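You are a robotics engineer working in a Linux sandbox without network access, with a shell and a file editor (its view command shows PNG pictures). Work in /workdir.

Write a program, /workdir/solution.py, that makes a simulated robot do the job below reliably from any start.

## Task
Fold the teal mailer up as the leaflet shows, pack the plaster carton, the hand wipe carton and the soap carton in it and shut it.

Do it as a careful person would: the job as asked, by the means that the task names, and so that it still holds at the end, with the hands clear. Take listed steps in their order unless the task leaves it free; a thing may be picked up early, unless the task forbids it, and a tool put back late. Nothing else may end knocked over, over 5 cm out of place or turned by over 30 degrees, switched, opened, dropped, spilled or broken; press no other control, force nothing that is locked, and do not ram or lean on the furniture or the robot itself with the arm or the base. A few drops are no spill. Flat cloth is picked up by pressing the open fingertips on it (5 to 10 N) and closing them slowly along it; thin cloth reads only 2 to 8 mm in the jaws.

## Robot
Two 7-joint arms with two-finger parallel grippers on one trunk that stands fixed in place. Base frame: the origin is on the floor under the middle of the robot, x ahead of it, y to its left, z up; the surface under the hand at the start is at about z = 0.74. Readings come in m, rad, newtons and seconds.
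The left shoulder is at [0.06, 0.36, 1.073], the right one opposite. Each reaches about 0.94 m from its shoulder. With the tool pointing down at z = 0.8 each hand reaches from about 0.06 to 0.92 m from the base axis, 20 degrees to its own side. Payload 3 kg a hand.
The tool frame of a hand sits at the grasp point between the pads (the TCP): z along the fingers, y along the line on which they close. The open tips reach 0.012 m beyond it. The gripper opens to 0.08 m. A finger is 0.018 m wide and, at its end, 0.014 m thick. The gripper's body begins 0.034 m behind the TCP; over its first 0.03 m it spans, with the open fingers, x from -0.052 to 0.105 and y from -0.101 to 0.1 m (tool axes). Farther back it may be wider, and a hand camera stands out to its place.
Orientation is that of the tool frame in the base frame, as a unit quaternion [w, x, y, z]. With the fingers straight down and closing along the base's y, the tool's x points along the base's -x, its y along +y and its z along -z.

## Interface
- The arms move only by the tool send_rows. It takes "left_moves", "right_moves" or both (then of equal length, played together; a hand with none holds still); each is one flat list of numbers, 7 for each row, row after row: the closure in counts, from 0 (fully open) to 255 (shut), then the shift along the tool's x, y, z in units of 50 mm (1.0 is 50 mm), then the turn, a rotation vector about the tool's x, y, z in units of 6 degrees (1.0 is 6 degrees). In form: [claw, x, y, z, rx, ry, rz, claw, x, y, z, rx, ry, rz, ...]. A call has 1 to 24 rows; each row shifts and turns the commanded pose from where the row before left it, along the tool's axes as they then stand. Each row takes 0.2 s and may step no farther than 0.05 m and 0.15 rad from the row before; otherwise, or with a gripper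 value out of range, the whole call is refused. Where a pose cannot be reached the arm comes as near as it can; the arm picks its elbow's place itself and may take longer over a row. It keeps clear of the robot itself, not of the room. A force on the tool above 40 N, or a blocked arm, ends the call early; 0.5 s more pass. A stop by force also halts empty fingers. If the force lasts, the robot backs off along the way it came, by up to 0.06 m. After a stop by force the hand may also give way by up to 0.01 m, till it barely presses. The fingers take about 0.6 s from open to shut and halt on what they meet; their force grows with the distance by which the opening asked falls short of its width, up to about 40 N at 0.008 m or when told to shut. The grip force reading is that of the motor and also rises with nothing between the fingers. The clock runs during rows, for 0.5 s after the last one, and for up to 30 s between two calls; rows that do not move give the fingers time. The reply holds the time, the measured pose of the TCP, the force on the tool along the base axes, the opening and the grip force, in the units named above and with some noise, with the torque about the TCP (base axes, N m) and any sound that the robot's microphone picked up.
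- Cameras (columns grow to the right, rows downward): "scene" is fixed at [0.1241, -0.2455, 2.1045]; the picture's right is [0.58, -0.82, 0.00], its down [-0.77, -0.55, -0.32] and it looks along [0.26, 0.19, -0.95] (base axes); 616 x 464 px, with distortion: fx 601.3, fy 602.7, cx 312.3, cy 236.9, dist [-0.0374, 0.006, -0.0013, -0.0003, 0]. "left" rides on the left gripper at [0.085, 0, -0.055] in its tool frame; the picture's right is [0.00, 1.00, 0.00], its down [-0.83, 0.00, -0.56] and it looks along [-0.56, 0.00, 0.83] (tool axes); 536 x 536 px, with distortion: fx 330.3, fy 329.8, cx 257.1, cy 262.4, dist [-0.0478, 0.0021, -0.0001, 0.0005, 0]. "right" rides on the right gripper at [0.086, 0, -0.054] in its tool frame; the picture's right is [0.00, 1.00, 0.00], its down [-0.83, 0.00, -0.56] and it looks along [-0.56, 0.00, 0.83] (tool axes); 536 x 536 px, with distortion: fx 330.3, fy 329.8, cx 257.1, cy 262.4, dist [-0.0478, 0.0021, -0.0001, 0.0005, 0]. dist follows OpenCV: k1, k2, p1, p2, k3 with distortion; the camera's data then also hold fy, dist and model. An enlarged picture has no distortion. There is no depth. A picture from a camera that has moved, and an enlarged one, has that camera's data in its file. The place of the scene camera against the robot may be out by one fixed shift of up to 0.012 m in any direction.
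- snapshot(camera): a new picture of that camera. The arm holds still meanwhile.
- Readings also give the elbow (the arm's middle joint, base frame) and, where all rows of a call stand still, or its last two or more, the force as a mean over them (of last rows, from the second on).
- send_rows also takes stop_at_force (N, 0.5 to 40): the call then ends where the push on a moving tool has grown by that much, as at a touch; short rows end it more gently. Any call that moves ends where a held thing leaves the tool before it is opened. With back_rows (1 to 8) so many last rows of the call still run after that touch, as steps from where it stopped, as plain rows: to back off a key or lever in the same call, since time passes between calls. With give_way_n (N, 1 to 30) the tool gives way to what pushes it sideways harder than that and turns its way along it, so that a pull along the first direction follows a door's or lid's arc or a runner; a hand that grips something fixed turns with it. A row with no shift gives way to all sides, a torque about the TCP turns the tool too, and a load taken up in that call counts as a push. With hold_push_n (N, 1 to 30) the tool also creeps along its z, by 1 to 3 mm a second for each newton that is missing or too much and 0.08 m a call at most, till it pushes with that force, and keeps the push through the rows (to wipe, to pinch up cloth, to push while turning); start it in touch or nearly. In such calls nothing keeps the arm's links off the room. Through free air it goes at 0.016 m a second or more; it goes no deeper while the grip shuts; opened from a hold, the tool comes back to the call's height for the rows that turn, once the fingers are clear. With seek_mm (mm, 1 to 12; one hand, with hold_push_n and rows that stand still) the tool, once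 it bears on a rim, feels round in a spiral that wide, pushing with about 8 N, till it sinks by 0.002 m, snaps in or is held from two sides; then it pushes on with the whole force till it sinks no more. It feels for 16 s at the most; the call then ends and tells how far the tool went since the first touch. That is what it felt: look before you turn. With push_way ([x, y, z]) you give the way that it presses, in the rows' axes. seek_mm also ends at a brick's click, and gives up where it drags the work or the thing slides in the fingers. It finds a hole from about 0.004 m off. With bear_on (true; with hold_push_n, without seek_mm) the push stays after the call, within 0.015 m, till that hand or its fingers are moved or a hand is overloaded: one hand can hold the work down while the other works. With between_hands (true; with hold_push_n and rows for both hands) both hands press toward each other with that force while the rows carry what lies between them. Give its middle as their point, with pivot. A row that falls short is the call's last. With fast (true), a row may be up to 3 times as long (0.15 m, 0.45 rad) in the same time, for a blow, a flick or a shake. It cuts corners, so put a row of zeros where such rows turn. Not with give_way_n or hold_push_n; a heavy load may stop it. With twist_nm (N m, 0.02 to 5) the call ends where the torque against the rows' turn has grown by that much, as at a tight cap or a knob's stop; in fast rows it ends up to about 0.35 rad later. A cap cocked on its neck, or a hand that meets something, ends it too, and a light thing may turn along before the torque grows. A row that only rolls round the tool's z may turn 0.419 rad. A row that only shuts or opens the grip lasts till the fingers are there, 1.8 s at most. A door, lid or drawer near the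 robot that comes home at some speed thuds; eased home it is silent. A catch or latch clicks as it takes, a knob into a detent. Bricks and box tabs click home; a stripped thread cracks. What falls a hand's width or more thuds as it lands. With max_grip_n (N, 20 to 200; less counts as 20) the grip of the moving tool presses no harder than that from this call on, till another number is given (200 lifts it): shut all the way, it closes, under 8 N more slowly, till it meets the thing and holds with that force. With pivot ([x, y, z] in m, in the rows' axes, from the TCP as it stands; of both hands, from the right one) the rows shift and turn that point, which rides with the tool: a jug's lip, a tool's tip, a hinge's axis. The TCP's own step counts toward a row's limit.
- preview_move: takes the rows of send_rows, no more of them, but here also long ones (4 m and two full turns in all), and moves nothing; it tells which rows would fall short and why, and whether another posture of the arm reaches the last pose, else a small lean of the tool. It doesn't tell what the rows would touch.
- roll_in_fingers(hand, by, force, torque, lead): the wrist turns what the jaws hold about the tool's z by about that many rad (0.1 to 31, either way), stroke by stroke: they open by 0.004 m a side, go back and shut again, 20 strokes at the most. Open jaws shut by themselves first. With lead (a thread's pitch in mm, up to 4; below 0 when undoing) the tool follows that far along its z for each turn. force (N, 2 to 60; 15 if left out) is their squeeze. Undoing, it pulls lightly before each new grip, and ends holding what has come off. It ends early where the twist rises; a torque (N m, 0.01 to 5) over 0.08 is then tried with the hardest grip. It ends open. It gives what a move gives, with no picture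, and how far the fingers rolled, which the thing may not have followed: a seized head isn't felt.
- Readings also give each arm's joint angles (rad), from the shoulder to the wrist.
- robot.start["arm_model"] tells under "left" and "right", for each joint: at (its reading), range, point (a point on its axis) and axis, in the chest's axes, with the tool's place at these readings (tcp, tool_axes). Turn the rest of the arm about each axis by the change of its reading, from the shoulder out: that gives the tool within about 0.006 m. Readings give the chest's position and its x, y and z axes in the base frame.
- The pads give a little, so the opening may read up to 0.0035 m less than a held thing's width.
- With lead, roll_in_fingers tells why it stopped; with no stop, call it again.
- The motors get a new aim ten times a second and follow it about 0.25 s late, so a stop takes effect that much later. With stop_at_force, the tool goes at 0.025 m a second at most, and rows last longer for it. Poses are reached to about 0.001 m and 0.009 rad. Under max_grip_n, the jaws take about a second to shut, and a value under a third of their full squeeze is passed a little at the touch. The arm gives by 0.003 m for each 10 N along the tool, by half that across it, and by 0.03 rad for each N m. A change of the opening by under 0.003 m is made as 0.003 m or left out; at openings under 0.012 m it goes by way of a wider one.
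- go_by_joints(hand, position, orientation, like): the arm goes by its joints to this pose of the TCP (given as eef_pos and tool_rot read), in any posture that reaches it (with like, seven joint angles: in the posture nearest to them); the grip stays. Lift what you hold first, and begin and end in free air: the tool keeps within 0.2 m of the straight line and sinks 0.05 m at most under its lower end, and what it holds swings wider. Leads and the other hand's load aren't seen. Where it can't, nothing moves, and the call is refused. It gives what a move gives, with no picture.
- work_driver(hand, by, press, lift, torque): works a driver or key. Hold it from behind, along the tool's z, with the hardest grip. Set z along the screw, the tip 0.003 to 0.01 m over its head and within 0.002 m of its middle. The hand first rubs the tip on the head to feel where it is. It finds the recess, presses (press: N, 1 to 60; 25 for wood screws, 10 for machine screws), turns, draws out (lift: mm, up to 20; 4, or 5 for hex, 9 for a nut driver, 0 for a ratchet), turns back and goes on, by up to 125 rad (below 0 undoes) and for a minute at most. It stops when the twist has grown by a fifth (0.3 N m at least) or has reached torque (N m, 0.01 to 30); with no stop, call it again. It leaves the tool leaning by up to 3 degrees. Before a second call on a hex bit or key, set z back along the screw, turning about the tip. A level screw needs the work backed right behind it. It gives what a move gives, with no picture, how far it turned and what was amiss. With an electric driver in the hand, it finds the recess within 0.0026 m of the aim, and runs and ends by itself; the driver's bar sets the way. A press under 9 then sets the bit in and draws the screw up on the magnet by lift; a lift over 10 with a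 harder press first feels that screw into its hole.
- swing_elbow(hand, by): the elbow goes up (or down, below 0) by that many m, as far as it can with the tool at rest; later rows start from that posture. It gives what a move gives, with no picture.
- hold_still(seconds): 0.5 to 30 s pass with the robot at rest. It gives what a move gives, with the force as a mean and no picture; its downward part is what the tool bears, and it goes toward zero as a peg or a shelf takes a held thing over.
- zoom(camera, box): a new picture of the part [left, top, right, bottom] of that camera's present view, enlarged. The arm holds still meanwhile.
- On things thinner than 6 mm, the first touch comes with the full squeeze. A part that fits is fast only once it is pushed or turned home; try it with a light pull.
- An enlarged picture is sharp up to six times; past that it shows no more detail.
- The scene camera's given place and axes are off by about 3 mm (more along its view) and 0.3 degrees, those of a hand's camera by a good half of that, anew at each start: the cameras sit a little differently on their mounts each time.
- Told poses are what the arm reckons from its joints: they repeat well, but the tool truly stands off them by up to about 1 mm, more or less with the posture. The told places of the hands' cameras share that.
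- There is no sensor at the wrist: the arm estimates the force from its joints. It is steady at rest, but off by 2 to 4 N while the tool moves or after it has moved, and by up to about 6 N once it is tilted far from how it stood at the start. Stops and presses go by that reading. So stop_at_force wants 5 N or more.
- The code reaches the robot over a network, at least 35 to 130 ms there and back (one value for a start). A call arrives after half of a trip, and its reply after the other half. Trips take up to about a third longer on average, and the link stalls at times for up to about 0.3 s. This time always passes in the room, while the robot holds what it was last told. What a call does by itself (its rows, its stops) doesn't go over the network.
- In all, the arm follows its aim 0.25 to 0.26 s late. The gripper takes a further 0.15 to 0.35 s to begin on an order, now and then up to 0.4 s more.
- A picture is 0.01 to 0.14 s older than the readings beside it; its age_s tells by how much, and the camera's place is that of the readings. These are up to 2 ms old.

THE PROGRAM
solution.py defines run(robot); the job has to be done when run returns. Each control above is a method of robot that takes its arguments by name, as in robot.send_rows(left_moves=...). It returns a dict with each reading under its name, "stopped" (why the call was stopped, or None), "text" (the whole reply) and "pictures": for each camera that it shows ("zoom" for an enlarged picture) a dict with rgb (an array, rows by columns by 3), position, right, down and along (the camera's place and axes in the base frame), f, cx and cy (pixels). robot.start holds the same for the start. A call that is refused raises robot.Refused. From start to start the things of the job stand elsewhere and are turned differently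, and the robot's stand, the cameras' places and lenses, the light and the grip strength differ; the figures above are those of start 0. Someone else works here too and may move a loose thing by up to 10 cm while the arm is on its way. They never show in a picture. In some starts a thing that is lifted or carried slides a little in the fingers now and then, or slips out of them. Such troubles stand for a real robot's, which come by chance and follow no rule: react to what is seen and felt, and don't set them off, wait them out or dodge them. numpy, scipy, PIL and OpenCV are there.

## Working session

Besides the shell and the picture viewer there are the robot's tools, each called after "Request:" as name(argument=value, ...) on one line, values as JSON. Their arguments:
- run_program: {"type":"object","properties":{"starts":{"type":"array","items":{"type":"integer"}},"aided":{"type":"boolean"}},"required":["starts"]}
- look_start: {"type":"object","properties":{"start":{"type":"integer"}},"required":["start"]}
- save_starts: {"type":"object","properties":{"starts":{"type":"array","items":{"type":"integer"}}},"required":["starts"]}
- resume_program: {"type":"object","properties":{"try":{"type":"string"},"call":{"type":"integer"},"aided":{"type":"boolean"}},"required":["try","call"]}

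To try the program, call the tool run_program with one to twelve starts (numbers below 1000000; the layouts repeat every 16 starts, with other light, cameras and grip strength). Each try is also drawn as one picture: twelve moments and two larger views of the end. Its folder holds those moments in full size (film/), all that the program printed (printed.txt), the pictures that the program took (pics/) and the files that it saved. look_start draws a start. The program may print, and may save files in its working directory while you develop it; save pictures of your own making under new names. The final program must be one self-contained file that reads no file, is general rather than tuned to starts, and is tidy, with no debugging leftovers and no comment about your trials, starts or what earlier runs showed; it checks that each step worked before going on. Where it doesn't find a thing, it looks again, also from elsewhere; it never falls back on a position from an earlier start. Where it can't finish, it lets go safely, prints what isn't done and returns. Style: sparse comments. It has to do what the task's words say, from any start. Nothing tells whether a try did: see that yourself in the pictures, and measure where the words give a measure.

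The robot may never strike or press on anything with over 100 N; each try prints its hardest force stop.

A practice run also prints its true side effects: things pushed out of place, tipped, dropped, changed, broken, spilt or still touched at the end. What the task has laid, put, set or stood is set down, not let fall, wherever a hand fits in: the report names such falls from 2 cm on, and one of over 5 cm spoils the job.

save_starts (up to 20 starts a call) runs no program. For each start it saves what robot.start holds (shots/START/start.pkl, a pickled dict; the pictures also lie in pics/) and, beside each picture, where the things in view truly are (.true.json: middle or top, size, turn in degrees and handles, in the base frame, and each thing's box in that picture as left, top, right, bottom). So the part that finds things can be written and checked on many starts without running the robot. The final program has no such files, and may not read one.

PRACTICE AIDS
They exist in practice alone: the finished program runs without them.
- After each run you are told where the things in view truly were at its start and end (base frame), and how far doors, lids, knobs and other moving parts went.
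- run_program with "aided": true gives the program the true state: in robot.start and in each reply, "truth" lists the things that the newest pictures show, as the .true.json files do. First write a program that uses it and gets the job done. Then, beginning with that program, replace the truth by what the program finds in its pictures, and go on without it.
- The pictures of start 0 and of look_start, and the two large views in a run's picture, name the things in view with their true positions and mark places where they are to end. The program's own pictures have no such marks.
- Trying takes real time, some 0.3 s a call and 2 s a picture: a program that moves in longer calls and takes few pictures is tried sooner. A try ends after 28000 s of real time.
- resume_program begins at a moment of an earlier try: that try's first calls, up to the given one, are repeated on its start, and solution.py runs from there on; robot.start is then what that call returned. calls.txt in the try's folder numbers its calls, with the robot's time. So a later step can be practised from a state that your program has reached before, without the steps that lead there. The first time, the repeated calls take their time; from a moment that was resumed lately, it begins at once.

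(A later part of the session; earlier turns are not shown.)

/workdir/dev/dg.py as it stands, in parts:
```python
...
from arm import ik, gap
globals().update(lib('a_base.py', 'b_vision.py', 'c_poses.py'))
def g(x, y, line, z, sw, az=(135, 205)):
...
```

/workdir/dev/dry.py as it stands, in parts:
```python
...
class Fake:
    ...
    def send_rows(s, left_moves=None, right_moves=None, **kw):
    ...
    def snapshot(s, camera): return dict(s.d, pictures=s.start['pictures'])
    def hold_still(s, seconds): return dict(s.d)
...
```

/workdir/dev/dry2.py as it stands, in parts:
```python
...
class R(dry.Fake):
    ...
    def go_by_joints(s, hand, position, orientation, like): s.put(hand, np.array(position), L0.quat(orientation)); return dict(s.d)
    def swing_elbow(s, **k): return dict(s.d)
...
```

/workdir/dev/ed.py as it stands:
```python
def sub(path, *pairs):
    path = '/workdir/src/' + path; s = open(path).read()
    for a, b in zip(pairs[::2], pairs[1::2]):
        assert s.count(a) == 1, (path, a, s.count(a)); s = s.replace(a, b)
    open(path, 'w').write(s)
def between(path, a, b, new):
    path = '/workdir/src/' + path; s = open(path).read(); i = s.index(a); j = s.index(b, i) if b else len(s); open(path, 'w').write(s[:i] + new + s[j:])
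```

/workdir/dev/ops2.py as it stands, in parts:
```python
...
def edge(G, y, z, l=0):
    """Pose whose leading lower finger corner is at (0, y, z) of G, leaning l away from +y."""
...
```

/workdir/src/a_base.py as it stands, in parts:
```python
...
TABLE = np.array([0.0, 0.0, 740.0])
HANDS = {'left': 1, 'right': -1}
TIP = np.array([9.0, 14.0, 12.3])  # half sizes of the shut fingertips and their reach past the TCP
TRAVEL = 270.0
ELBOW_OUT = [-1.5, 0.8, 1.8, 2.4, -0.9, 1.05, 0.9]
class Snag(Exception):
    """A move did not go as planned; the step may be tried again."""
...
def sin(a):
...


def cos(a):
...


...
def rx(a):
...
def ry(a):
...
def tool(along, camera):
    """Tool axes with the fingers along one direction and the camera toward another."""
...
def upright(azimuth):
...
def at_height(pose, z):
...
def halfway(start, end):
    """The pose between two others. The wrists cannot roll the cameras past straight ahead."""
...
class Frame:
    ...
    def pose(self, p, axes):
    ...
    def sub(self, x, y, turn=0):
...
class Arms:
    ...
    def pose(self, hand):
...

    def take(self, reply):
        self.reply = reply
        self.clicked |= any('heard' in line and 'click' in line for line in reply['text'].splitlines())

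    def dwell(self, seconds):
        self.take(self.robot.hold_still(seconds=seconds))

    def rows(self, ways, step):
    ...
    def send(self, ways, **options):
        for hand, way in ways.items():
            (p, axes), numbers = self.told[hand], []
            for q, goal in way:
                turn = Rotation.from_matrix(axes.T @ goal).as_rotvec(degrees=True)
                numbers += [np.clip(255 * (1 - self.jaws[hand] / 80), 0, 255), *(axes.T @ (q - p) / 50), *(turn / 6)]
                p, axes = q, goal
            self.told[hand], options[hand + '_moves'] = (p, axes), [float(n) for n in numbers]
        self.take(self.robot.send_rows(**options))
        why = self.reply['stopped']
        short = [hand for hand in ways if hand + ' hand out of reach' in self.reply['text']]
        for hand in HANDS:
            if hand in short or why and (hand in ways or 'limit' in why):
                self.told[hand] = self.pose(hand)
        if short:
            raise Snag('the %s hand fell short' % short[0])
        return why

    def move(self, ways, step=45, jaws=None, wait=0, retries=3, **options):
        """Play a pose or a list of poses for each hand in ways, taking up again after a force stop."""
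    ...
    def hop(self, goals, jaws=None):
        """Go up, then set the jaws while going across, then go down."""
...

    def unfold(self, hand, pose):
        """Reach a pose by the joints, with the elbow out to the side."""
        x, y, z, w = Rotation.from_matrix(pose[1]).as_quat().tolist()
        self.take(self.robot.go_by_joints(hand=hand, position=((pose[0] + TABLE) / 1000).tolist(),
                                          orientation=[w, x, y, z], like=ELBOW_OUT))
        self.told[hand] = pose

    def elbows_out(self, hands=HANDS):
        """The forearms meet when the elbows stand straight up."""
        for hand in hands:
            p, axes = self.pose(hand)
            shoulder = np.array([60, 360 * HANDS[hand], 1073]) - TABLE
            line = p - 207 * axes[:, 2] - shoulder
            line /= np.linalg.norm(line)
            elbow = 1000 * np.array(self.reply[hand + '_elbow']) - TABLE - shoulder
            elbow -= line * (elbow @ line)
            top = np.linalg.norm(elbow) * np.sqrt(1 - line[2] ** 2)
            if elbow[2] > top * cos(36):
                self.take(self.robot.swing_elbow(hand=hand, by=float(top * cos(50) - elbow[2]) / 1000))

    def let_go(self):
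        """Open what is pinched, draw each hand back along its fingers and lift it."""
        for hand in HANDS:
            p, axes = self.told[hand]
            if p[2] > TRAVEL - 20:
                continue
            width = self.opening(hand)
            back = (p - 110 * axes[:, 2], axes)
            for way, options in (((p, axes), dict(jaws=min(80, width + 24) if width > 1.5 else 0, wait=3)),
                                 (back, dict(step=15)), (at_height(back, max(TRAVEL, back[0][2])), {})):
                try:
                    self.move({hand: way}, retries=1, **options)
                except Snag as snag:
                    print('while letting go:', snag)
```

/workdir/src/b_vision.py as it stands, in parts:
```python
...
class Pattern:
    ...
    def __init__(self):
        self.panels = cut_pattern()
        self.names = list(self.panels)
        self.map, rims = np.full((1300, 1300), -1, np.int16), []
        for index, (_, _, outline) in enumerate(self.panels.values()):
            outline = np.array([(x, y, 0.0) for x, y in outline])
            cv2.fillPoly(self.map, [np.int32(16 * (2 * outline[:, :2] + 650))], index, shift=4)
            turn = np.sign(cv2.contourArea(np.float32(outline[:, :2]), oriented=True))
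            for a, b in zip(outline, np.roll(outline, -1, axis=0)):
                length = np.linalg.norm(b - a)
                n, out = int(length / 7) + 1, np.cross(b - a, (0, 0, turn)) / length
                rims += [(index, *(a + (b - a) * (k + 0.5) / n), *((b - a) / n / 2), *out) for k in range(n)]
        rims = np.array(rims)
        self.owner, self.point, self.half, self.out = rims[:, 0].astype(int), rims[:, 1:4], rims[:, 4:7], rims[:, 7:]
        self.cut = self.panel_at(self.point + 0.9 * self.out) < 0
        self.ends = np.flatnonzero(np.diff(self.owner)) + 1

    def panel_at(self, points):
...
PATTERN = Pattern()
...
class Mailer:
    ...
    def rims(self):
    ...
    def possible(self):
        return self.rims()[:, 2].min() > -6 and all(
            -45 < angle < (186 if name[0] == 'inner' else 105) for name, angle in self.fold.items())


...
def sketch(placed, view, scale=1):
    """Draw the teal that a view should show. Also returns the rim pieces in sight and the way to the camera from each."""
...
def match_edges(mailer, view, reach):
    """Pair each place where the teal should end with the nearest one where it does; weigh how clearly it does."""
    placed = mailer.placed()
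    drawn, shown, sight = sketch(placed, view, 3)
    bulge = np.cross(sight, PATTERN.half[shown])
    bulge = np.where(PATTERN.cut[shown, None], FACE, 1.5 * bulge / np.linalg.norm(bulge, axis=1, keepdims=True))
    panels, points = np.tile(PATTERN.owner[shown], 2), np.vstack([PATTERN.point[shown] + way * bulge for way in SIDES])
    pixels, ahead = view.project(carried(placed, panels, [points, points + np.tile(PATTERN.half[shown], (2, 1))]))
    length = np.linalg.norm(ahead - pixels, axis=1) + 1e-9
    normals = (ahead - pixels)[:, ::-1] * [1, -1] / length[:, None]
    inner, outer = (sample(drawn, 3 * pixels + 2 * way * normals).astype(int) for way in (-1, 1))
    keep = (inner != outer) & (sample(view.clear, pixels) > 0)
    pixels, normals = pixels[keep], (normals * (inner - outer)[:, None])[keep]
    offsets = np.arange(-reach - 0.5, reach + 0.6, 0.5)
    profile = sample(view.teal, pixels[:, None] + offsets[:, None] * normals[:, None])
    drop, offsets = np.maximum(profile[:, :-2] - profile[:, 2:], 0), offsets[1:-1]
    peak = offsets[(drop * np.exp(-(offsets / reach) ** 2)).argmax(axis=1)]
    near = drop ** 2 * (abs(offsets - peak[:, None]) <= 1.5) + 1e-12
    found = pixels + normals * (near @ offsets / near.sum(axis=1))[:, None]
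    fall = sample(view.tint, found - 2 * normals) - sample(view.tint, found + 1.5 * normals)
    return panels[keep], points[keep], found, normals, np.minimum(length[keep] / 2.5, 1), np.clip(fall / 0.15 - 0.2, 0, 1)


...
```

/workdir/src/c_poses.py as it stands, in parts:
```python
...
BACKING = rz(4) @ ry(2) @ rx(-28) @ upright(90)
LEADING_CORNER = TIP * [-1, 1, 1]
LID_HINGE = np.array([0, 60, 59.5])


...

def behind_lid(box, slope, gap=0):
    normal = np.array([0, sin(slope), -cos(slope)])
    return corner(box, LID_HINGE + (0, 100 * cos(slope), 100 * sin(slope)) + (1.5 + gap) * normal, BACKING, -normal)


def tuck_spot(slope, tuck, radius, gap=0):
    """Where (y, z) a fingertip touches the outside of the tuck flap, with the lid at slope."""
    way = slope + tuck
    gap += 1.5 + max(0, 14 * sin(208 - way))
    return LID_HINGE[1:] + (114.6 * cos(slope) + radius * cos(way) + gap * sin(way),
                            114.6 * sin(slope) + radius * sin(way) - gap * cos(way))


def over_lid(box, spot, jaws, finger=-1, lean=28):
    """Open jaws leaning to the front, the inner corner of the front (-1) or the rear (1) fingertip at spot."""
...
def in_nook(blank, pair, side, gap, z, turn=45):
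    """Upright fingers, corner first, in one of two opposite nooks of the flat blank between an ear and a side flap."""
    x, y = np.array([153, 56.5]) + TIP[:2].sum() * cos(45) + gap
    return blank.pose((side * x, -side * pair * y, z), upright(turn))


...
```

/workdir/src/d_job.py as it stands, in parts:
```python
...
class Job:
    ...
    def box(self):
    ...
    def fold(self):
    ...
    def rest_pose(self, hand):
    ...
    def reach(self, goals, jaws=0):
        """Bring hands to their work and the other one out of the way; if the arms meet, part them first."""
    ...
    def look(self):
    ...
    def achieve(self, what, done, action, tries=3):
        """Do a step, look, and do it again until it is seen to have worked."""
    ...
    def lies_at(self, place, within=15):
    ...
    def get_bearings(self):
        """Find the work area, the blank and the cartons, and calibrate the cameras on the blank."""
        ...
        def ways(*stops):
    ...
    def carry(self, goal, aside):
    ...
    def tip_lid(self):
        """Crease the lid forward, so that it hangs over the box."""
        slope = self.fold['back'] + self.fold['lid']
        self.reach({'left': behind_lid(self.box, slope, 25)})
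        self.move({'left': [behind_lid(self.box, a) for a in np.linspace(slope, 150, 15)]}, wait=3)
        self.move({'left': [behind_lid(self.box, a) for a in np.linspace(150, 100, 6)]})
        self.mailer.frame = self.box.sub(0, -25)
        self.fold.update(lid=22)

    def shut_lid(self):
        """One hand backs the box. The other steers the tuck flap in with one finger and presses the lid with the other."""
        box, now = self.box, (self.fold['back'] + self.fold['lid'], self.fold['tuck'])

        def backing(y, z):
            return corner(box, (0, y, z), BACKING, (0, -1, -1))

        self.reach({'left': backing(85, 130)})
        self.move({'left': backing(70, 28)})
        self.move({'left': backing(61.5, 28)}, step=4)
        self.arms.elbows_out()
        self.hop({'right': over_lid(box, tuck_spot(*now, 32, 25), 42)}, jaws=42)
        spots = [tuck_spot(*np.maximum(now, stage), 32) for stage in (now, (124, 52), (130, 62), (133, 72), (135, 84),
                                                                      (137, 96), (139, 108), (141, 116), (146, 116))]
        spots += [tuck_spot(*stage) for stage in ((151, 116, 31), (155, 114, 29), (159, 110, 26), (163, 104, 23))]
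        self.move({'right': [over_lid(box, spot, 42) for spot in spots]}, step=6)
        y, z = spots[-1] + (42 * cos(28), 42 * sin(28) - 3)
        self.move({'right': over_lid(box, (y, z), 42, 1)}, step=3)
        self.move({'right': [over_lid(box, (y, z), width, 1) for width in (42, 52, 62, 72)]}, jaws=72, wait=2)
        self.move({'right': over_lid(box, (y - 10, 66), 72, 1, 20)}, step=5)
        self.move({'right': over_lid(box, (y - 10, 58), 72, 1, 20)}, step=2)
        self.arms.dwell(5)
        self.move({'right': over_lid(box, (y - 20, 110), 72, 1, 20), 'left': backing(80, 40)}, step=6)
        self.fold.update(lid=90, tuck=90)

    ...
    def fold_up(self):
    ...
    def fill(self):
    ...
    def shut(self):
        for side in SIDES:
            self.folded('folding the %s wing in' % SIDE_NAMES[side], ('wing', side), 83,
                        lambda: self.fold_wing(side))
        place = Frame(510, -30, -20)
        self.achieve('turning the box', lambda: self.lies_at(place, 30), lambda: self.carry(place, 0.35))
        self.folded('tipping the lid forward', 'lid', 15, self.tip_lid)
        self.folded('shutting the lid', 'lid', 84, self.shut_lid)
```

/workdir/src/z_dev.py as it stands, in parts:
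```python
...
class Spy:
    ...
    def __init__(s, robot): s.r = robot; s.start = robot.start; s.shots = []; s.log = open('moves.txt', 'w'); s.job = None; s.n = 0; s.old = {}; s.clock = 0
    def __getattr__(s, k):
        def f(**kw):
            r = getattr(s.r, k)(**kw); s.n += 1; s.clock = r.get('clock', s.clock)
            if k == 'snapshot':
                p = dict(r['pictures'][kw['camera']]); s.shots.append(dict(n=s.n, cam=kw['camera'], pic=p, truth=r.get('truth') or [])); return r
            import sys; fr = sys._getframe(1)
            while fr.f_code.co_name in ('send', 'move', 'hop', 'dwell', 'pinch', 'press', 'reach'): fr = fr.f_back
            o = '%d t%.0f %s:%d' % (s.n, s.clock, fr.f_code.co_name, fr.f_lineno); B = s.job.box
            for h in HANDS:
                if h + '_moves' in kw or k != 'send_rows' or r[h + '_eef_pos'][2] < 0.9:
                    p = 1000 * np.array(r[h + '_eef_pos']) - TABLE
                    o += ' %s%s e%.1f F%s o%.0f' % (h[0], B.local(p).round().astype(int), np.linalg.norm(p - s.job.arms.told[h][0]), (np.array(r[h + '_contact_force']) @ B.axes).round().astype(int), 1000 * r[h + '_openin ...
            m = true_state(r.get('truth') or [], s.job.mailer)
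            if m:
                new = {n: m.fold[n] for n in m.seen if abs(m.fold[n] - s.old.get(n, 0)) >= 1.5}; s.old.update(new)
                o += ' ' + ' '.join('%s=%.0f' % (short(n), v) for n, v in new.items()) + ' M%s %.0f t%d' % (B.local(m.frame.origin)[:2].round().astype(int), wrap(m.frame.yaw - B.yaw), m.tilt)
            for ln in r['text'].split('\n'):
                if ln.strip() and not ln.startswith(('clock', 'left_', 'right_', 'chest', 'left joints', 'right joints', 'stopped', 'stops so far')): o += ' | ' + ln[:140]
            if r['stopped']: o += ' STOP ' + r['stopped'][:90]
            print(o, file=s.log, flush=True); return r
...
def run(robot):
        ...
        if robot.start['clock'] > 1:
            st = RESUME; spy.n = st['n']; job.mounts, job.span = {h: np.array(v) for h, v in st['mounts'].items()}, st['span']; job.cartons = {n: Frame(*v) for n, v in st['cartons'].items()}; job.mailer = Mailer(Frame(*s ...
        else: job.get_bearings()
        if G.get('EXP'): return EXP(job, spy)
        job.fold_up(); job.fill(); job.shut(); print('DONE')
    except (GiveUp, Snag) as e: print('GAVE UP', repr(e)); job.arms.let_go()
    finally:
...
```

```bash
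cd /workdir/runs; awk '$1>=44 && $1<=56' 077_start9/moves.txt | cut -c1-200; grep -h "drag_blank" 077_start5/moves.txt | cut -c1-150; ls 077_start9; head -c 1500 077_start9/calls.txt
```

```text
45 t90 drag_blank:940 l[-176  -80   63] e1.5 F[-1  0  1] o0 r[177  80  63] e0.7 F[-2  1  0] o0  M[1 1] 0 t0
46 t91 drag_blank:941 l[-176  -81   19] e1.6 F[-2 -1  0] o0 r[178  80  19] e1.4 F[-1  2 -1] o0  M[1 1] 0 t0
47 t93 drag_blank:942 l[-173  -77   13] e1.3 F[ 0 -1  0] o0 r[175  77  13] e1.2 F[0 1 0] o0  M[1 1] 0 t0
48 t98 drag_blank:945 l[207 -24  13] e1.8 F[ 0 -2  0] o0 r[  7 293  13] e1.5 F[-1  1  0] o0  M[117 135] 96 t0
49 t100 drag_blank:945 l[248  37  13] e77.5 F[-1 -1 -1] o0 r[-55 261  13] e50.8 F[0 2 0] o0  M[108 154] 117 t0 | left hand out of reach, approached as far as the arm can: row 4 (row 4: the arm would m
50 t101 let_go:226 l[248  37  13] e0.6 F[ 0 -1 -1] o0 r[-54 261  13] e51.5 F[0 1 0] o0  M[108 154] 117 t0
51 t102 let_go:226 l[249  37  25] e98.3 F[0 0 0] o0 r[-54 261  13] e51.7 F[0 1 0] o0  M[108 154] 117 t0 | left hand out of reach, approached as far as the arm can: row 2 (row 2: the arm would meet the
52 t103 let_go:226 l[249  37  25] e245.1 F[0 0 0] o0 r[-54 261  13] e51.7 F[0 1 0] o0  M[108 154] 117 t0 | left hand out of reach, approached as far as the arm can: row 1 (row 1: the arm would meet th
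53 t104 let_go:226 l[249  37  25] e0.0 F[0 0 0] o0 r[-54 261  13] e51.7 F[0 1 0] o0  M[108 154] 117 t0
54 t106 let_go:226 l[249  37  25] e0.1 F[0 0 0] o0 r[-54 261 123] e51.6 F[-2  1  0] o0  M[108 154] 117 t0
55 t108 let_go:226 l[249  37  25] e0.0 F[0 0 0] o0 r[-53 261 269] e51.8 F[-2  2  0] o0  M[108 154] 117 t0
56 t110 views:772 l[250  36 271] e1.6 F[0 0 0] o0 r[-54 261 268] e51.4 F[-2  2  0] o0  M[108 154] 117 t0
60 t101 drag_blank:940 l[-178   80   63] e0.9 F[-1  1  1] o0 r[177 -80  63] e0.5 F[2 0 1] o0  M[1 0] 0 t0
62 t102 drag_blank:941 l[-176   80   21] e1.2 F[0 1 0] o0 r[178 -81  21] e0.7 F[1 1 2] o0  M[1 0] 0 t0
63 t104 drag_blank:942 l[-174   77   13] e1.1 F[0 1 0] o0 r[175 -78  14] e0.5 F[2 2 0] o0  M[1 0] 0 t0
64 t108 drag_blank:945 l[-100 -102   14] e117.4 F[0 1 0] o0 r[272 -53  12] e201.9 F[ 2  0 -1] o4  M[ 86 -81] 33 t0 STOP stopped in row 15 (right hand)
65 t109 drag_blank:945 l[-102  -91   14] e0.9 F[-2 -1 -1] o0 r[270 -63  13] e0.6 F[ 4 -2  0] o0  M[ 85 -79] 30 t0
66 t112 drag_blank:945 l[ -19 -185   13] e28.2 F[-1  2  1] o2 r[236  88  13] e57.4 F[ 4 -2  0] o0  M[107 -47] 72 t0 STOP stopped in row 10 (left hand)
67 t113 drag_blank:945 l[ -26 -178   14] e0.8 F[ 1 -1 -1] o0 r[244  78  13] e0.8 F[ 4 -1 -1] o0  M[106 -49] 69 t0
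68 t115 drag_blank:945 l[   0 -164   14] e1.1 F[ 1 -2  1] o0 r[216 141  13] e0.5 F[-1 -1  1] o0  M[108 -14] 78 t0
69 t116 drag_blank:946 l[  -5 -168  104] e1.2 F[-1  1  0] o0 r[222 144 104] e1.2 F[ 2 -4 -1] o0  M[108 -14] 78 t0
calls.txt
film
film.png
log.pkl
looks.txt
moves.txt
pics
printed.txt
solution.py
1 3.6 s go_by_joints
2 7.5 s go_by_joints
3 8.7 s send_rows
4 8.7 s snapshot
5 8.9 s snapshot
6 14.8 s send_rows
7 14.9 s snapshot
8 15.1 s snapshot
9 17.9 s send_rows
10 18.0 s snapshot
11 18.1 s snapshot
12 25.2 s send_rows
13 26.4 s swing_elbow
14 26.4 s snapshot
15 27.5 s send_rows
16 27.5 s snapshot
17 28.6 s send_rows
18 30.0 s send_rows
19 32.1 s send_rows
20 33.1 s send_rows
21 34.6 s send_rows
22 36.0 s send_rows
23 37.8 s send_rows
24 38.7 s send_rows
25 38.8 s snapshot
26 40.8 s send_rows
27 45.0 s send_rows
28 46.1 s swing_elbow
29 46.2 s snapshot
30 47.2 s send_rows
31 47.3 s snapshot
32 48.4 s send_rows
33 49.9 s send_rows
34 51.6 s send_rows
35 52.6 s send_rows
36 56.0 s send_rows
37 57.3 s send_rows
38 59.1 s send_rows
39 60.0 s send_rows
40 60.1 s snapshot
41 61.6 s send_rows
42 64.5 s send_rows
43 64.5 s snapshot
44 64.7 s snapshot
45 90.0 s send_rows
46 90.9 s send_rows
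47 92.8 s send_rows
48 98.2 s send_rows
49 99.9 s send_rows
50 101.2 s send_rows
51 102.2 s send_rows
52 103.0 s send_rows
53 104.3 s send_rows
54 106.5 s send_rows
55 107.8 s send_rows
56 109.8 s send_rows
57 112.1 s send_rows
58 112.2 s snapshot
59 112.3 s snapshot
60 144.3 s send_rows
61 144.3 s snapshot
62 144.5 s snapshot
63 149.1 s send_rows
64 149.1 s snapshot
65 149.2 s snapshot
66 168.5 s send_rows
67 169.3 s send_rows
68 171.2 s send_rows
69 174.4 s send_rows
70 175.6 s send_rows
71 176.9 s send_rows
72 179.2 s send_rows
73 179.3 s snapshot
74 179.4 s snapshot
75 199.9 s send_rows
```

```bash
cd /workdir; cat dev/res.py; python3 - <<'E'
import sys; sys.path.insert(0,'dev')
from ed import *
sub('a_base.py', """            if hand in short or why and (hand in ways or 'limit' in why):""", """            if hand in ways and (short or why) or why and 'limit' in why:""")
E
python3 dev/res.py 077_start0 55
cat > src/x_exp.py <<'E'
def EXP(job, spy):
    A = job.arms
    def show(t):
        r = A.reply
        print(t, *['\n   %s %s q%s e%s' % (h[0], A.pose(h)[0].round(), np.round(r[h + '_joint angles'], 2).tolist(), np.round(np.array(r[h + '_elbow']) * 1000)) for h in HANDS])
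    show('start')
    job.hop({h: job.rest_pose(h) for h in HANDS}, 0); show('rest'); A.elbows_out(); show('out')
    tops = {'left': in_nook(job.box, 1, -1, 8, 270, 135), 'right': in_nook(job.box, 1, 1, 8, 270, 225)}
    rows = A.rows({h: [halfway(A.told[h], tops[h]), tops[h]] for h in HANDS}, 45)
    try:
        for k in range(0, len(rows['left']), 3):
            A.send({h: rows[h][k:k + 3] for h in HANDS}); show(k)
    except Snag as e:
        print(A.reply['text']); show('snag')
    spy.snapshot(camera='scene')
E
src/mk.sh a_base.py b_vision.py c_poses.py d_job.py r_state.py x_exp.py z_dev.py
```

```text
"""res.py RUN CALL: write src/r_state.py for resuming at the look that ends at CALL."""
import sys, pickle
run, call = sys.argv[1], int(sys.argv[2])
looks = pickle.load(open('/workdir/runs/%s/log.pkl' % run, 'rb'))['looks']
l = [l for l in looks if l['shots'][-1] <= call][-1]
best = l.get('found') or l['true']
st = dict(mounts={h: [float(x) for x in v] for h, v in l['mounts'].items()}, span=[float(s) for s in l['span']], cartons={n: [float(x) for x in v] for n, v in l['cartons'].items()},
          prior=[float(x) for x in best[:3]] + [{k: float(v) for k, v in best[3].items()}], n=call)
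open('/workdir/src/r_state.py', 'w').write('RESUME = ' + repr(st) + '\n'); print(l['shots'], st['prior'][:3])
[54, 55] [498.26929097869066, -164.08542873761027, -3.0871090715478346]
```

Request:
resume_program(try="077_start0", call=55, aided=true)

```text
start 0: the program ran to its end; ended at 150 s after 6 calls; force stops 2, the hardest at 40 N; side effects: none; picture: runs/078_start0/film.png
truly, at the start (base frame, m): teal mailer middle [0.519, -0.082, 0.741], turned 75.0 degrees; plaster carton middle [0.383, -0.421, 0.748], turned 111.0 degrees; teal mailer inside top [0.515, -0.081, 0.743], turned 75.0 degrees; hand wipe carton middle [0.496, -0.496, 0.748], turned 161.0 degrees; soap carton middle [0.415, 0.149, 0.748], turned 72.0 degrees; teal mailer left inner wall middle [0.467, -0.269, 0.741], turned to 0.0 degrees (shut 90.0, open 0.0); teal mailer left wall top middle [0.476, -0.238, 0.741], turned to 0.0 degrees (shut 90.0, open 0.0); teal mailer right lid wing middle [0.379, 0.072, 0.741], turned to 0.0 degrees (shut 90.0, open 0.0); teal mailer right back ear middle [0.469, 0.06, 0.741], turned to 0.0 degrees (shut 90.0, open 0.0); teal mailer left outer wall middle [0.484, -0.207, 0.741], turned to -0.0 degrees (shut 90.0, open 0.0); teal mailer lid middle [0.351, -0.035, 0.741], turned to -0.0 degrees (shut 90.0, open 0.0); teal mailer back wall middle [0.434, -0.058, 0.741], turned to -0.0 degrees (shut 90.0, open 0.0); teal mailer left front ear middle [0.57, -0.224, 0.741], turned to -0.0 degrees (shut 90.0, open 0.0); teal mailer left back ear middle [0.403, -0.178, 0.741], turned to 0.0 degrees (shut 90.0, open 0.0); teal mailer right outer wall middle [0.554, 0.043, 0.741], turned to -0.0 degrees (shut 90.0, open 0.0);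 teal mailer tuck flap middle [0.271, -0.013, 0.741], turned to -0.0 degrees (shut 90.0, open 0.0)
truly, at the end (base frame, m): teal mailer middle [0.498, -0.165, 0.742], turned -3.0 degrees; plaster carton middle [0.383, -0.421, 0.748], turned 111.0 degrees; teal mailer inside top [0.499, -0.161, 0.743], turned -3.0 degrees; hand wipe carton middle [0.496, -0.496, 0.748], turned 161.0 degrees; soap carton middle [0.688, 0.188, 0.748], turned 0.0 degrees; teal mailer right front ear middle [0.617, -0.258, 0.742], turned to 0.0 degrees (shut 90.0, open 0.0); teal mailer left lid wing middle [0.397, 0.016, 0.742], turned to 0.1 degrees (shut 90.0, open 0.0); teal mailer left back ear middle [0.38, -0.072, 0.742], turned to 0.1 degrees (shut 90.0, open 0.0); teal mailer right wall top middle [0.66, -0.174, 0.742], turned to -0.1 degrees (shut 90.0, open 0.0); teal mailer right outer wall middle [0.628, -0.172, 0.742], turned to 0.0 degrees (shut 90.0, open 0.0); teal mailer right inner wall middle [0.692, -0.175, 0.742], turned to 0.2 degrees (shut 90.0, open 0.0); teal mailer left wall top middle [0.336, -0.156, 0.742], turned to -0.1 degrees (shut 90.0, open 0.0); teal mailer left outer wall middle [0.368, -0.158, 0.742], turned to 0.0 degrees (shut 90.0, open 0.0); teal mailer left inner wall middle [0.304, -0.154, 0.742], turned to 0.1 degrees (shut 90.0, open 0.0); teal mailer front wall middle [0.494, -0.253, 0.742], turned to 0.0 degrees (shut 90.0, open 0.0); teal mailer lid middle [0.508, 0.009, 0.742], turned to 0.0 degrees (shut 90.0, open 0.0)
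truly, parts that move: teal mailer left inner wall turns from 90 (shut) to 0 (open) degrees: 0 at the start, 0 to 0.1 on the way, 0.1 at the end; teal mailer left wall top turns from 90 (shut) to 0 (open) degrees: 0 at the start, -0.1 to 0 on the way, -0.1 at the end; teal mailer right lid wing turns from 90 (shut) to 0 (open) degrees: 0 at the start, 0 to 0.1 on the way, 0.1 at the end; teal mailer right back ear turns from 90 (shut) to 0 (open) degrees: 0 at the start, 0 to 0.3 on the way, 0.3 at the end; teal mailer left outer wall turns from 90 (shut) to 0 (open) degrees: -0 at the start, -0 to 0.1 on the way, 0 at the end; teal mailer lid turns from 90 (shut) to 0 (open) degrees: -0 at the start, -0 to -0 on the way, 0 at the end; teal mailer back wall turns from 90 (shut) to 0 (open) degrees: -0 at the start, -0 to -0 on the way, 0 at the end; teal mailer left front ear turns from 90 (shut) to 0 (open) degrees: -0 at the start, -0 to 0.5 on the way, 0.5 at the end
start 
   l [472.  57. 272.] q[-0.92, 0.64, 1.68, 2.23, -0.72, 1.11, -0.25] e[ 235.  456. 1331.] 
   r [ 471. -217.  272.] q[2.12, 0.88, -1.91, 2.45, 0.88, 1.23, -1.73] e[   8. -127. 1296.]
rest 
   l [449. 236. 299.] q[-1.59, 0.93, 2.04, 2.5, -0.83, 1.31, -0.43] e[ 130.  592. 1292.] 
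   r [ 450. -565.  301.] q[1.58, 0.54, -2.13, 2.44, 0.52, 1.08, -2.28] e[ 129. -234. 1366.]
out 
   l [449. 236. 299.] q[-1.58, 0.93, 2.04, 2.5, -0.83, 1.31, -0.43] e[ 130.  592. 1292.] 
   r [ 451. -564.  301.] q[1.32, 0.85, -1.96, 2.4, 0.81, 1.28, -2.5] e[ 187. -168. 1305.]
0 
   l [412. 142. 291.] q[-1.41, 0.78, 2.06, 2.51, -0.74, 1.19, -0.1] e[ 163.  541. 1325.] 
   r [ 516. -472.  291.] q[1.4, 0.95, -1.85, 2.31, 0.92, 1.34, -2.12] e[ 178. -133. 1276.]
3 
   l [375.  50. 282.] q[-1.19, 0.58, 2.03, 2.45, -0.6, 1.06, 0.18] e[ 182.  465. 1357.] 
   r [ 583. -379.  282.] q[1.41, 1.02, -1.73, 2.14, 1.02, 1.4, -1.73] e[ 183. -115. 1250.]
clock: 149.6
left_eef_pos: [0.3475, -0.0189, 1.0151]
left_tool_rot: [0.001, 0.452, 0.892, -0.001]
left_contact_force: [0.8, 1.6, 0.4]
left_wrist_torque: [-0.13, 0.08, 0.1]
left_opening: 0.0
left_grasp_force: 31.4
left_joint angles: [-0.995, 0.393, 1.958, 2.374, -0.445, 0.969, 0.318]
left_elbow: [0.174, 0.396, 1.3769]
left hand out of reach, approached as far as the arm can: row 3 (row 3: the arm would meet the other arm; short by 0.024 m and 0.035 rad)
right_eef_pos: [0.6486, -0.2863, 1.0124]
right_tool_rot: [-0.006, -0.387, 0.922, -0.002]
right_contact_force: [-0.9, -1.0, 0.5]
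right_wrist_torque: [0.14, 0.08, 0.15]
right_opening: 0.0
right_grasp_force: 30.6
right_joint angles: [1.34, 0.922, -1.525, 1.897, 0.946, 1.346, -1.26]
right_elbow: [0.198, -0.1323, 1.2609]
left joints allow a turn about the tool's z of: [4.363, -1.92]
right joints allow a turn about the tool's z of: [0.175, -2.793]
chest position: [-0.0002, -0.0, 1.073]
chest axes: [[1.0, 0.0, 0.0], [0.0, 1.0, 0.0001], [0.0, -0.0001, 1.0]]
stops so far: 2, the hardest at 40 N
snag 
   l [348. -19. 275.] q[-1.0, 0.39, 1.96, 2.37, -0.44, 0.97, 0.32] e[ 174.  396. 1377.] 
   r [ 649. -286.  272.] q[1.34, 0.92, -1.52, 1.9, 0.95, 1.35, -1.26] e[ 198. -132. 1261.]
```

```bash
cd /workdir; export OMP_NUM_THREADS=1; python3 - <<'E'
import sys; sys.path.insert(0,'dev')
from ed import *
between('a_base.py', "    def unfold(self", "    def let_go(self", '''    def unfold(self, hand, pose):
        """Reach a pose by the joints, with the elbow out to the side."""
        x, y, z, w = Rotation.from_matrix(pose[1]).as_quat().tolist()
        try:
            self.take(self.robot.go_by_joints(hand=hand, position=((pose[0] + TABLE) / 1000).tolist(),
                                              orientation=[w, x, y, z], like=ELBOW_OUT))
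        except self.robot.Refused as refusal:
            raise Snag(str(refusal))
        self.told[hand] = self.pose(hand) if self.reply['stopped'] else pose

    def elbow(self, hand):
        """How far the elbow stands out to its side and up, from the line between shoulder and wrist."""
        p, axes = self.pose(hand)
        shoulder = np.array([60, 360 * HANDS[hand], 1073]) - TABLE
        up, across, _ = tool(p - 207 * axes[:, 2] - shoulder, (0, 0, 1)).T
        elbow = 1000 * np.array(self.reply[hand + '_elbow']) - TABLE - shoulder
        return -HANDS[hand] * elbow @ across, elbow @ up, up[2]

    def elbows_out(self):
        """The forearms meet when the elbows stand straight up or inward."""
        for hand in HANDS:
            out, up, upright_part = self.elbow(hand)
            if out < 0.15 * up:
                pose = self.told[hand]
                top = at_height(pose, max(TRAVEL + 30, pose[0][2]))
                self.move({hand: top})
                self.unfold(hand, top)
                self.move({hand: pose})
            elif out < 0.73 * up:
                sink = upright_part * (up - np.hypot(out, up) * cos(50))
                self.take(self.robot.swing_elbow(hand=hand, by=-float(sink) / 1000))

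''')
between('c_poses.py', "def behind_lid(", "def tuck_spot(", '''def behind_lid(box, slope, tuck, gap=0):
    """Shut fingers on the foot of the tuck flap: pushing there bears the box down, so that it does not slide."""
    y, z = tuck_spot(slope, tuck, 15, gap + 9 * abs(sin(slope + tuck - 152)))
    return box.pose((0, y, z) - TIP[2] * BACKING[:, 2], BACKING)


''')
sub('c_poses.py', '''    """Where (y, z) a fingertip touches the outside of the tuck flap, with the lid at slope."""
    way = slope + tuck
    gap += 1.5 + max(0, 14 * sin(208 - way))
    return LID_HINGE[1:] + (114.6 * cos(slope) + radius * cos(way) + gap * sin(way),
                            114.6 * sin(slope) + radius * sin(way) - gap * cos(way))
''', '''    """The y and z of a point off the outside of the tuck flap, with the lid at slope."""
    way, gap = slope + tuck, gap + 1.5
    return np.array([60 + 114.6 * cos(slope) + radius * cos(way) + gap * sin(way),
                     59.5 + 114.6 * sin(slope) + radius * sin(way) - gap * cos(way)])


def steering_spot(slope, tuck, radius, gap=0):
    """Where the inner corner of the front fingertip is when that fingertip touches the tuck flap."""
    return tuck_spot(slope, tuck, radius, gap + max(0, 14 * sin(208 - slope - tuck)))
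''', "LID_HINGE = np.array([0, 60, 59.5])\n", "")
sub('d_job.py', """        slope = self.fold['back'] + self.fold['lid']
        self.reach({'left': behind_lid(self.box, slope, 25)})
        self.move({'left': [behind_lid(self.box, a) for a in np.linspace(slope, 150, 15)]}, wait=3)
        self.move({'left': [behind_lid(self.box, a) for a in np.linspace(150, 100, 6)]})
        self.mailer.frame = self.box.sub(0, -25)
        self.fold.update(lid=22)
""", """        slope, tuck = self.fold['back'] + self.fold['lid'], self.fold['tuck']
        self.reach({'left': behind_lid(self.box, slope, tuck, 25)})
        self.move({'left': [behind_lid(self.box, a, tuck) for a in np.linspace(slope, 148, 20)]}, step=8, wait=3)
        self.move({'left': [behind_lid(self.box, a, tuck) for a in np.linspace(148, 100, 6)]})
        self.fold.update(lid=24)
""", "over_lid(box, tuck_spot(*now, 32, 25), 42)", "over_lid(box, steering_spot(*now, 32, 25), 42)",
"spots = [tuck_spot(*np.maximum", "spots = [steering_spot(*np.maximum", "spots += [tuck_spot(*stage)", "spots += [steering_spot(*stage)")
sub('c_poses.py', '''    """Upright fingers, corner first, in one of two opposite nooks of the flat blank between an ear and a side flap."""
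    x, y = np.array([153, 56.5]) + TIP[:2].sum() * cos(45) + gap
    return blank.pose((side * x, -side * pair * y, z), upright(turn))
''', '''    """Shut fingers, set slantwise, in one of two opposite nooks of the flat blank between an ear and a side flap."""
    x, y = np.array([153, 56.5]) + TIP[:2].sum() * cos(45) + gap
    lean = ry(-2.5 * side) @ rx(-1.5 * side * pair)
    return blank.pose((side * x, -side * pair * y, z), lean @ upright(turn))
''')
E
cat dev/ov.py | head -40; python3 dev/ov.py 077_0@30 fit mask
```

```text
import sys; sys.path.insert(0, '/workdir/dev')
from lk import *
ims = []
for a in sys.argv[1:]:
    if '@' not in a: continue
    run, n = a.split('@'); l, shots, views, prior, true = case(run, int(n)); m = [locate(prior, views)] if 'fit' in sys.argv else []
    ims += [crop(s, v, true, [true] + m, size=500) for s, v in zip(shots, views)]
    if 'mask' in sys.argv:
        for s, v in zip(shots, views):
            d = sketch((m or [true])[0].placed(), v)[0]; w = np.uint8(100 + 100 * v.vote); ims.append(crop(s, v, true, size=500, im=np.dstack([d * 200, w, w])))
sheet(ims, '/workdir/tmp/ov.png', 4 if 'mask' in sys.argv else 2, 500 if 'mask' not in sys.argv else 400)
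```

View /workdir/tmp/ov.png

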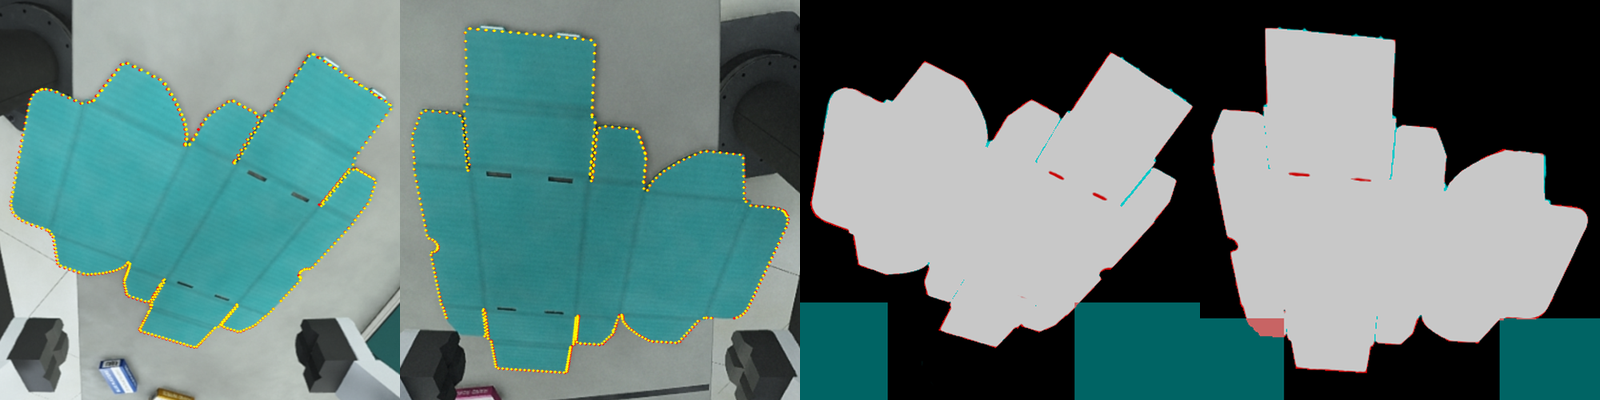

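```bash
cd /workdir; export OMP_NUM_THREADS=1; python3 - <<'E'
import sys; sys.path.insert(0,'dev')
from ed import *
sub('b_vision.py', """        self.ends = np""", """        self.slit = self.cut & (self.panel_at(self.point + 4.5 * self.out) >= 0)
        self.ends = np""",
"""    drawn, shown, sight = sketch(placed, view, 3)
""", """    drawn, shown, sight = sketch(placed, view, 3)
    plain = ~PATTERN.slit[shown] | (mailer.rims()[shown, 2] > 8)
    shown, sight = shown[plain], sight[plain]
""",
"""        return self.rims()[:, 2].min() > -6 and all(
            -45 < angle < (186 if name[0] == 'inner' else 105) for name, angle in self.fold.items())""",
"""        return self.rims()[:, 2].min() > -6 and all(
            (-45 if name == 'lid' else -20) < angle < (186 if name[0] == 'inner' else 105)
            for name, angle in self.fold.items())""")
E
cat dev/ev.py; (python3 dev/ev.py 077_9@0-500 > tmp/e1.txt &  python3 dev/ev.py 077_5@0-300 077_0@0-60 > tmp/e2.txt; wait); cat tmp/e1.txt tmp/e2.txt | cut -c1-150
```

```text
"""ev.py RUN.. [next|prev] [zero]: locate against truth."""
import sys; sys.path.insert(0, '/workdir/dev')
from lk import *
from multiprocessing import Pool
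cv2.setNumThreads(1)
def one(a):
    run, n, mode, zero = a; l, shots, views, prior, true = case(run, n, zero); LL = load(run)['looks']; k = [x['shots'][-1] for x in LL].index(n)
    if true is None: return None
    if mode == 'next':
        if k + 1 >= len(LL): return None
        prior = Mailer(true.frame, LL[k + 1]['prior'][3])
    if mode == 'prev':
        if k == 0 or not LL[k - 1]['true']: return None
        prior = Mailer(prior.frame, LL[k - 1]['true'][3])
    t0 = time.time(); m = locate(prior, views); dt = time.time() - t0
    if m is None: return '%s@%d LOST' % (run, n), None
    d = true.frame.local(m.frame.origin)[:2]; dy = wrap(m.frame.yaw - true.frame.yaw); seen = l['true'][4]
    err = {k: m.fold[k] - true.fold[k] for k in m.fold}
    return '%s@%d %.0fs q%s tilt%d e%s %.1f ' % (run, n, dt, '%.2f' % agreement(m, views), l['true'][5], d.round(1), dy) + ' '.join('%s%s%.0f%+.0f' % (short(k), '=' if k in seen else '?', true.fold[k], e) for k, e in err.items() if abs(e) > THR), (*d, dy)
THR = 5.5
if __name__ == '__main__':
    A = sys.argv[1:]; mode = ([a for a in A if a in ('next', 'prev')] + [''])[0]; jobs = []
    for a in A:
        if a[0].isdigit():
            run, _, r = a.partition('@'); lo, _, hi = r.partition('-')
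            jobs += [(run, l['shots'][-1], mode, 'zero' in A) for l in load(run)['looks'] if int(lo or 0) <= l['shots'][-1] <= int(hi or lo or 9999)]
    with Pool(2) as p: R = [r for r in p.map(one, jobs, 1) if r]
    for s, e in R:
        if 'quiet' not in A or e is None or max(map(abs, e[:2])) > 2.2 or abs(e[2]) > 0.8 or '=' in s: print(s)
    E = np.array([e for _, e in R if e is not None]); print(len(R), 'mean', E.mean(0), 'rms', np.sqrt((E ** 2).mean(0)), 'max', abs(E).max(0))
077_9@44 6s q0.95 tilt0 e[-0.8 -0.6] -0.2 
077_9@59 LOST
077_9@65 13s q0.95 tilt0 e[-0.   1.1] -0.3 
077_9@74 12s q0.95 tilt0 e[0.7 0.6] -0.1 
077_9@92 11s q0.95 tilt0 e[0.7 0.4] -0.1 
077_9@106 7s q0.95 tilt0 e[0.7 0.4] -0.1 
077_9@119 12s q0.96 tilt0 e[0.7 0.5] -0.1 
077_9@132 13s q0.94 tilt0 e[1.1 0.6] -0.1 
077_9@145 14s q0.94 tilt0 e[0.7 0.6] -0.3 
077_9@157 12s q0.94 tilt0 e[-0.3  1.4] -0.2 
077_9@174 7s q0.94 tilt0 e[-0.7  0.8] -0.2 
077_9@192 6s q0.94 tilt0 e[-0.4  1. ] -0.3 
077_9@208 6s q0.94 tilt0 e[-0.8  0.7] 0.3 
077_9@229 4s q0.91 tilt0 e[-0.4  0.1] 0.1 
077_9@244 4s q0.91 tilt0 e[-0.5  2.2] 0.0 
077_9@264 2s q0.91 tilt0 e[-0.5  2.9] -0.3 
077_9@283 1s q0.90 tilt0 e[-0.4  3. ] -0.3 
077_9@305 1s q0.89 tilt0 e[-0.3  3.2] -0.3 
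077_9@325 1s q0.90 tilt0 e[-0.5  3.1] -0.3 
077_9@344 2s q0.93 tilt0 e[-0.4  2.6] -0.2 
077_9@363 2s q0.94 tilt0 e[-0.3  3.3] -0.3 
077_9@374 3s q0.87 tilt0 e[1.  0.4] -0.3 
077_9@381 13s q0.91 tilt0 e[0.6 0.7] -0.3 
077_9@385 2s q0.89 tilt0 e[1.5 0.7] -0.2 
077_9@392 2s q0.88 tilt0 e[1.1 0.5] -0.3 
077_9@408 1s q0.90 tilt0 e[1.4 0.3] -0.2 
26 mean [ 0.16  1.22 -0.17] rms [0.74 1.65 0.22] max [1.53 3.26 0.33]
077_5@59 12s q0.96 tilt0 e[-0.8  0. ] -0.1 
077_5@74 13s q0.95 tilt0 e[0.1 0.7] -0.1 
077_5@93 13s q0.95 tilt0 e[0.1 0.4] -0.1 
077_5@109 12s q0.95 tilt0 e[0.1 0.7] 0.0 
077_5@122 12s q0.96 tilt0 e[0.2 0.6] 0.0 
077_5@136 13s q0.94 tilt0 e[0.  0.8] 0.1 
077_5@149 13s q0.94 tilt0 e[0.3 1.1] 0.1 
077_5@161 14s q0.94 tilt0 e[-0.8  0.2] 0.0 
077_5@178 14s q0.94 tilt0 e[-0.7  0. ] -0.2 ri?0+9
077_5@196 13s q0.94 tilt0 e[-0.9  0. ] -0.1 ri?-0+10 li?0+6
077_5@213 14s q0.94 tilt0 e[-0.6  0. ] -0.4 
077_5@233 10s q0.90 tilt0 e[-0.5 -0.7] -0.1 
077_5@248 10s q0.91 tilt0 e[-1.2  1.6] -0.1 
077_5@268 7s q0.88 tilt0 e[-0.9  1.7] -0.2 
077_5@286 3s q0.88 tilt0 e[-1.1  2.1] -0.0 
077_0@30 11s q0.95 tilt0 e[ 0.1 -0.8] -0.2 
077_0@41 6s q0.94 tilt0 e[0.  1.1] 0.0 
077_0@55 9s q0.95 tilt0 e[0.  0.9] 0.1 
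18 mean [-0.37  0.57 -0.06] rms [0.62 0.94 0.14] max [1.23 2.08 0.41]
```

```bash
cd /workdir; cat > src/e_run.py <<'E'
def work(job):
    stages = [('finding the mailer and the cartons', job.get_bearings), ('folding the mailer up', job.fold_up),
              ('packing the cartons', job.fill), ('shutting the mailer', job.shut)]
    setbacks, unsure = 0, False
    while stages and setbacks < 3:
        try:
            if unsure:
                job.look()
            stages[0][1]()
            stages, unsure = stages[1:], False
        except (Snag, GiveUp) as trouble:
            print('trouble:', trouble)
            job.arms.let_go()
            setbacks, unsure = setbacks + 1, len(stages) < 4
    print('not done: ' + ', '.join(name for name, _ in stages) if stages else 'done')


def run(robot):
    work(Job(robot))
E
python3 - <<'E'
import sys; sys.path.insert(0,'dev')
from ed import *
sub('z_dev.py', "G.get('EXP') or job.look()\n        else: job.get_bearings()\n", "G.get('EXP') or job.look()\n            job.get_bearings = lambda: None\n            if job.fold['wing', 1] > 40: job.fill = job.get_bearings\n",
"        job.fold_up(); job.fill(); job.shut(); print('DONE')\n", "        work(job)\n",
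"    def __getattr__(s, k):\n", "    def __getattr__(s, k):\n        if k == 'Refused': return s.r.Refused\n")
sub('a_base.py', """    def take(self, reply):
        self.reply = reply
        self.clicked |= any('heard' in line and 'click' in line for line in reply['text'].splitlines())

    def dwell(self, seconds):
        self.take(self.robot.hold_still(seconds=seconds))
""", """    def call(self, control, **arguments):
        try:
            self.reply = control(**arguments)
        except self.robot.Refused as refusal:
            raise Snag(str(refusal))
        self.clicked |= any('heard' in line and 'click' in line for line in self.reply['text'].splitlines())

    def dwell(self, seconds):
        self.call(self.robot.hold_still, seconds=seconds)
""", "self.take(self.robot.send_rows(**options))", "self.call(self.robot.send_rows, **options)",
"""        try:
            self.take(self.robot.go_by_joints(hand=hand, position=((pose[0] + TABLE) / 1000).tolist(),
                                              orientation=[w, x, y, z], like=ELBOW_OUT))
        except self.robot.Refused as refusal:
            raise Snag(str(refusal))
""", """        self.call(self.robot.go_by_joints, hand=hand, position=((pose[0] + TABLE) / 1000).tolist(),
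                  orientation=[w, x, y, z], like=ELBOW_OUT)
""", "self.take(self.robot.swing_elbow(hand=hand, by=-float(sink) / 1000))", "self.call(self.robot.swing_elbow, hand=hand, by=-float(sink) / 1000)",
"""            self.told[hand], options[hand + '_moves'] = (p, axes), [float(n) for n in numbers]
        self.call(self.robot.send_rows, **options)
""", """            options[hand + '_moves'] = [float(n) for n in numbers]
        self.call(self.robot.send_rows, **options)
        self.told.update({hand: way[-1] for hand, way in ways.items()})
""")
sub('z_dev.py', "('send', 'move',", "('call', 'send', 'move',", "np.linalg.norm(p - s.job.arms.told[h][0])", "np.linalg.norm(p - (sys._getframe(2).f_locals['ways'][h][-1] if h + '_moves' in kw else s.job.arms.told[h])[0])")
sub('d_job.py', """        self.achieve('turning the box', lambda: self.lies_at(place, 30), lambda: self.carry(place, 0.35))
""", """        if self.fold['lid'] < 5:
            self.achieve('turning the box', lambda: self.lies_at(place, 30), lambda: self.carry(place, 0.35))
""")
E
echo 'src/mk.sh a_base.py b_vision.py c_poses.py d_job.py e_run.py r_state.py z_dev.py' > dev/b.sh; sh dev/b.sh; python3 -m pyflakes solution.py 2>/dev/null | head; python3 -c "import ast;ast.parse(open('solution.py').read())"
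```

```text
(no output)
```

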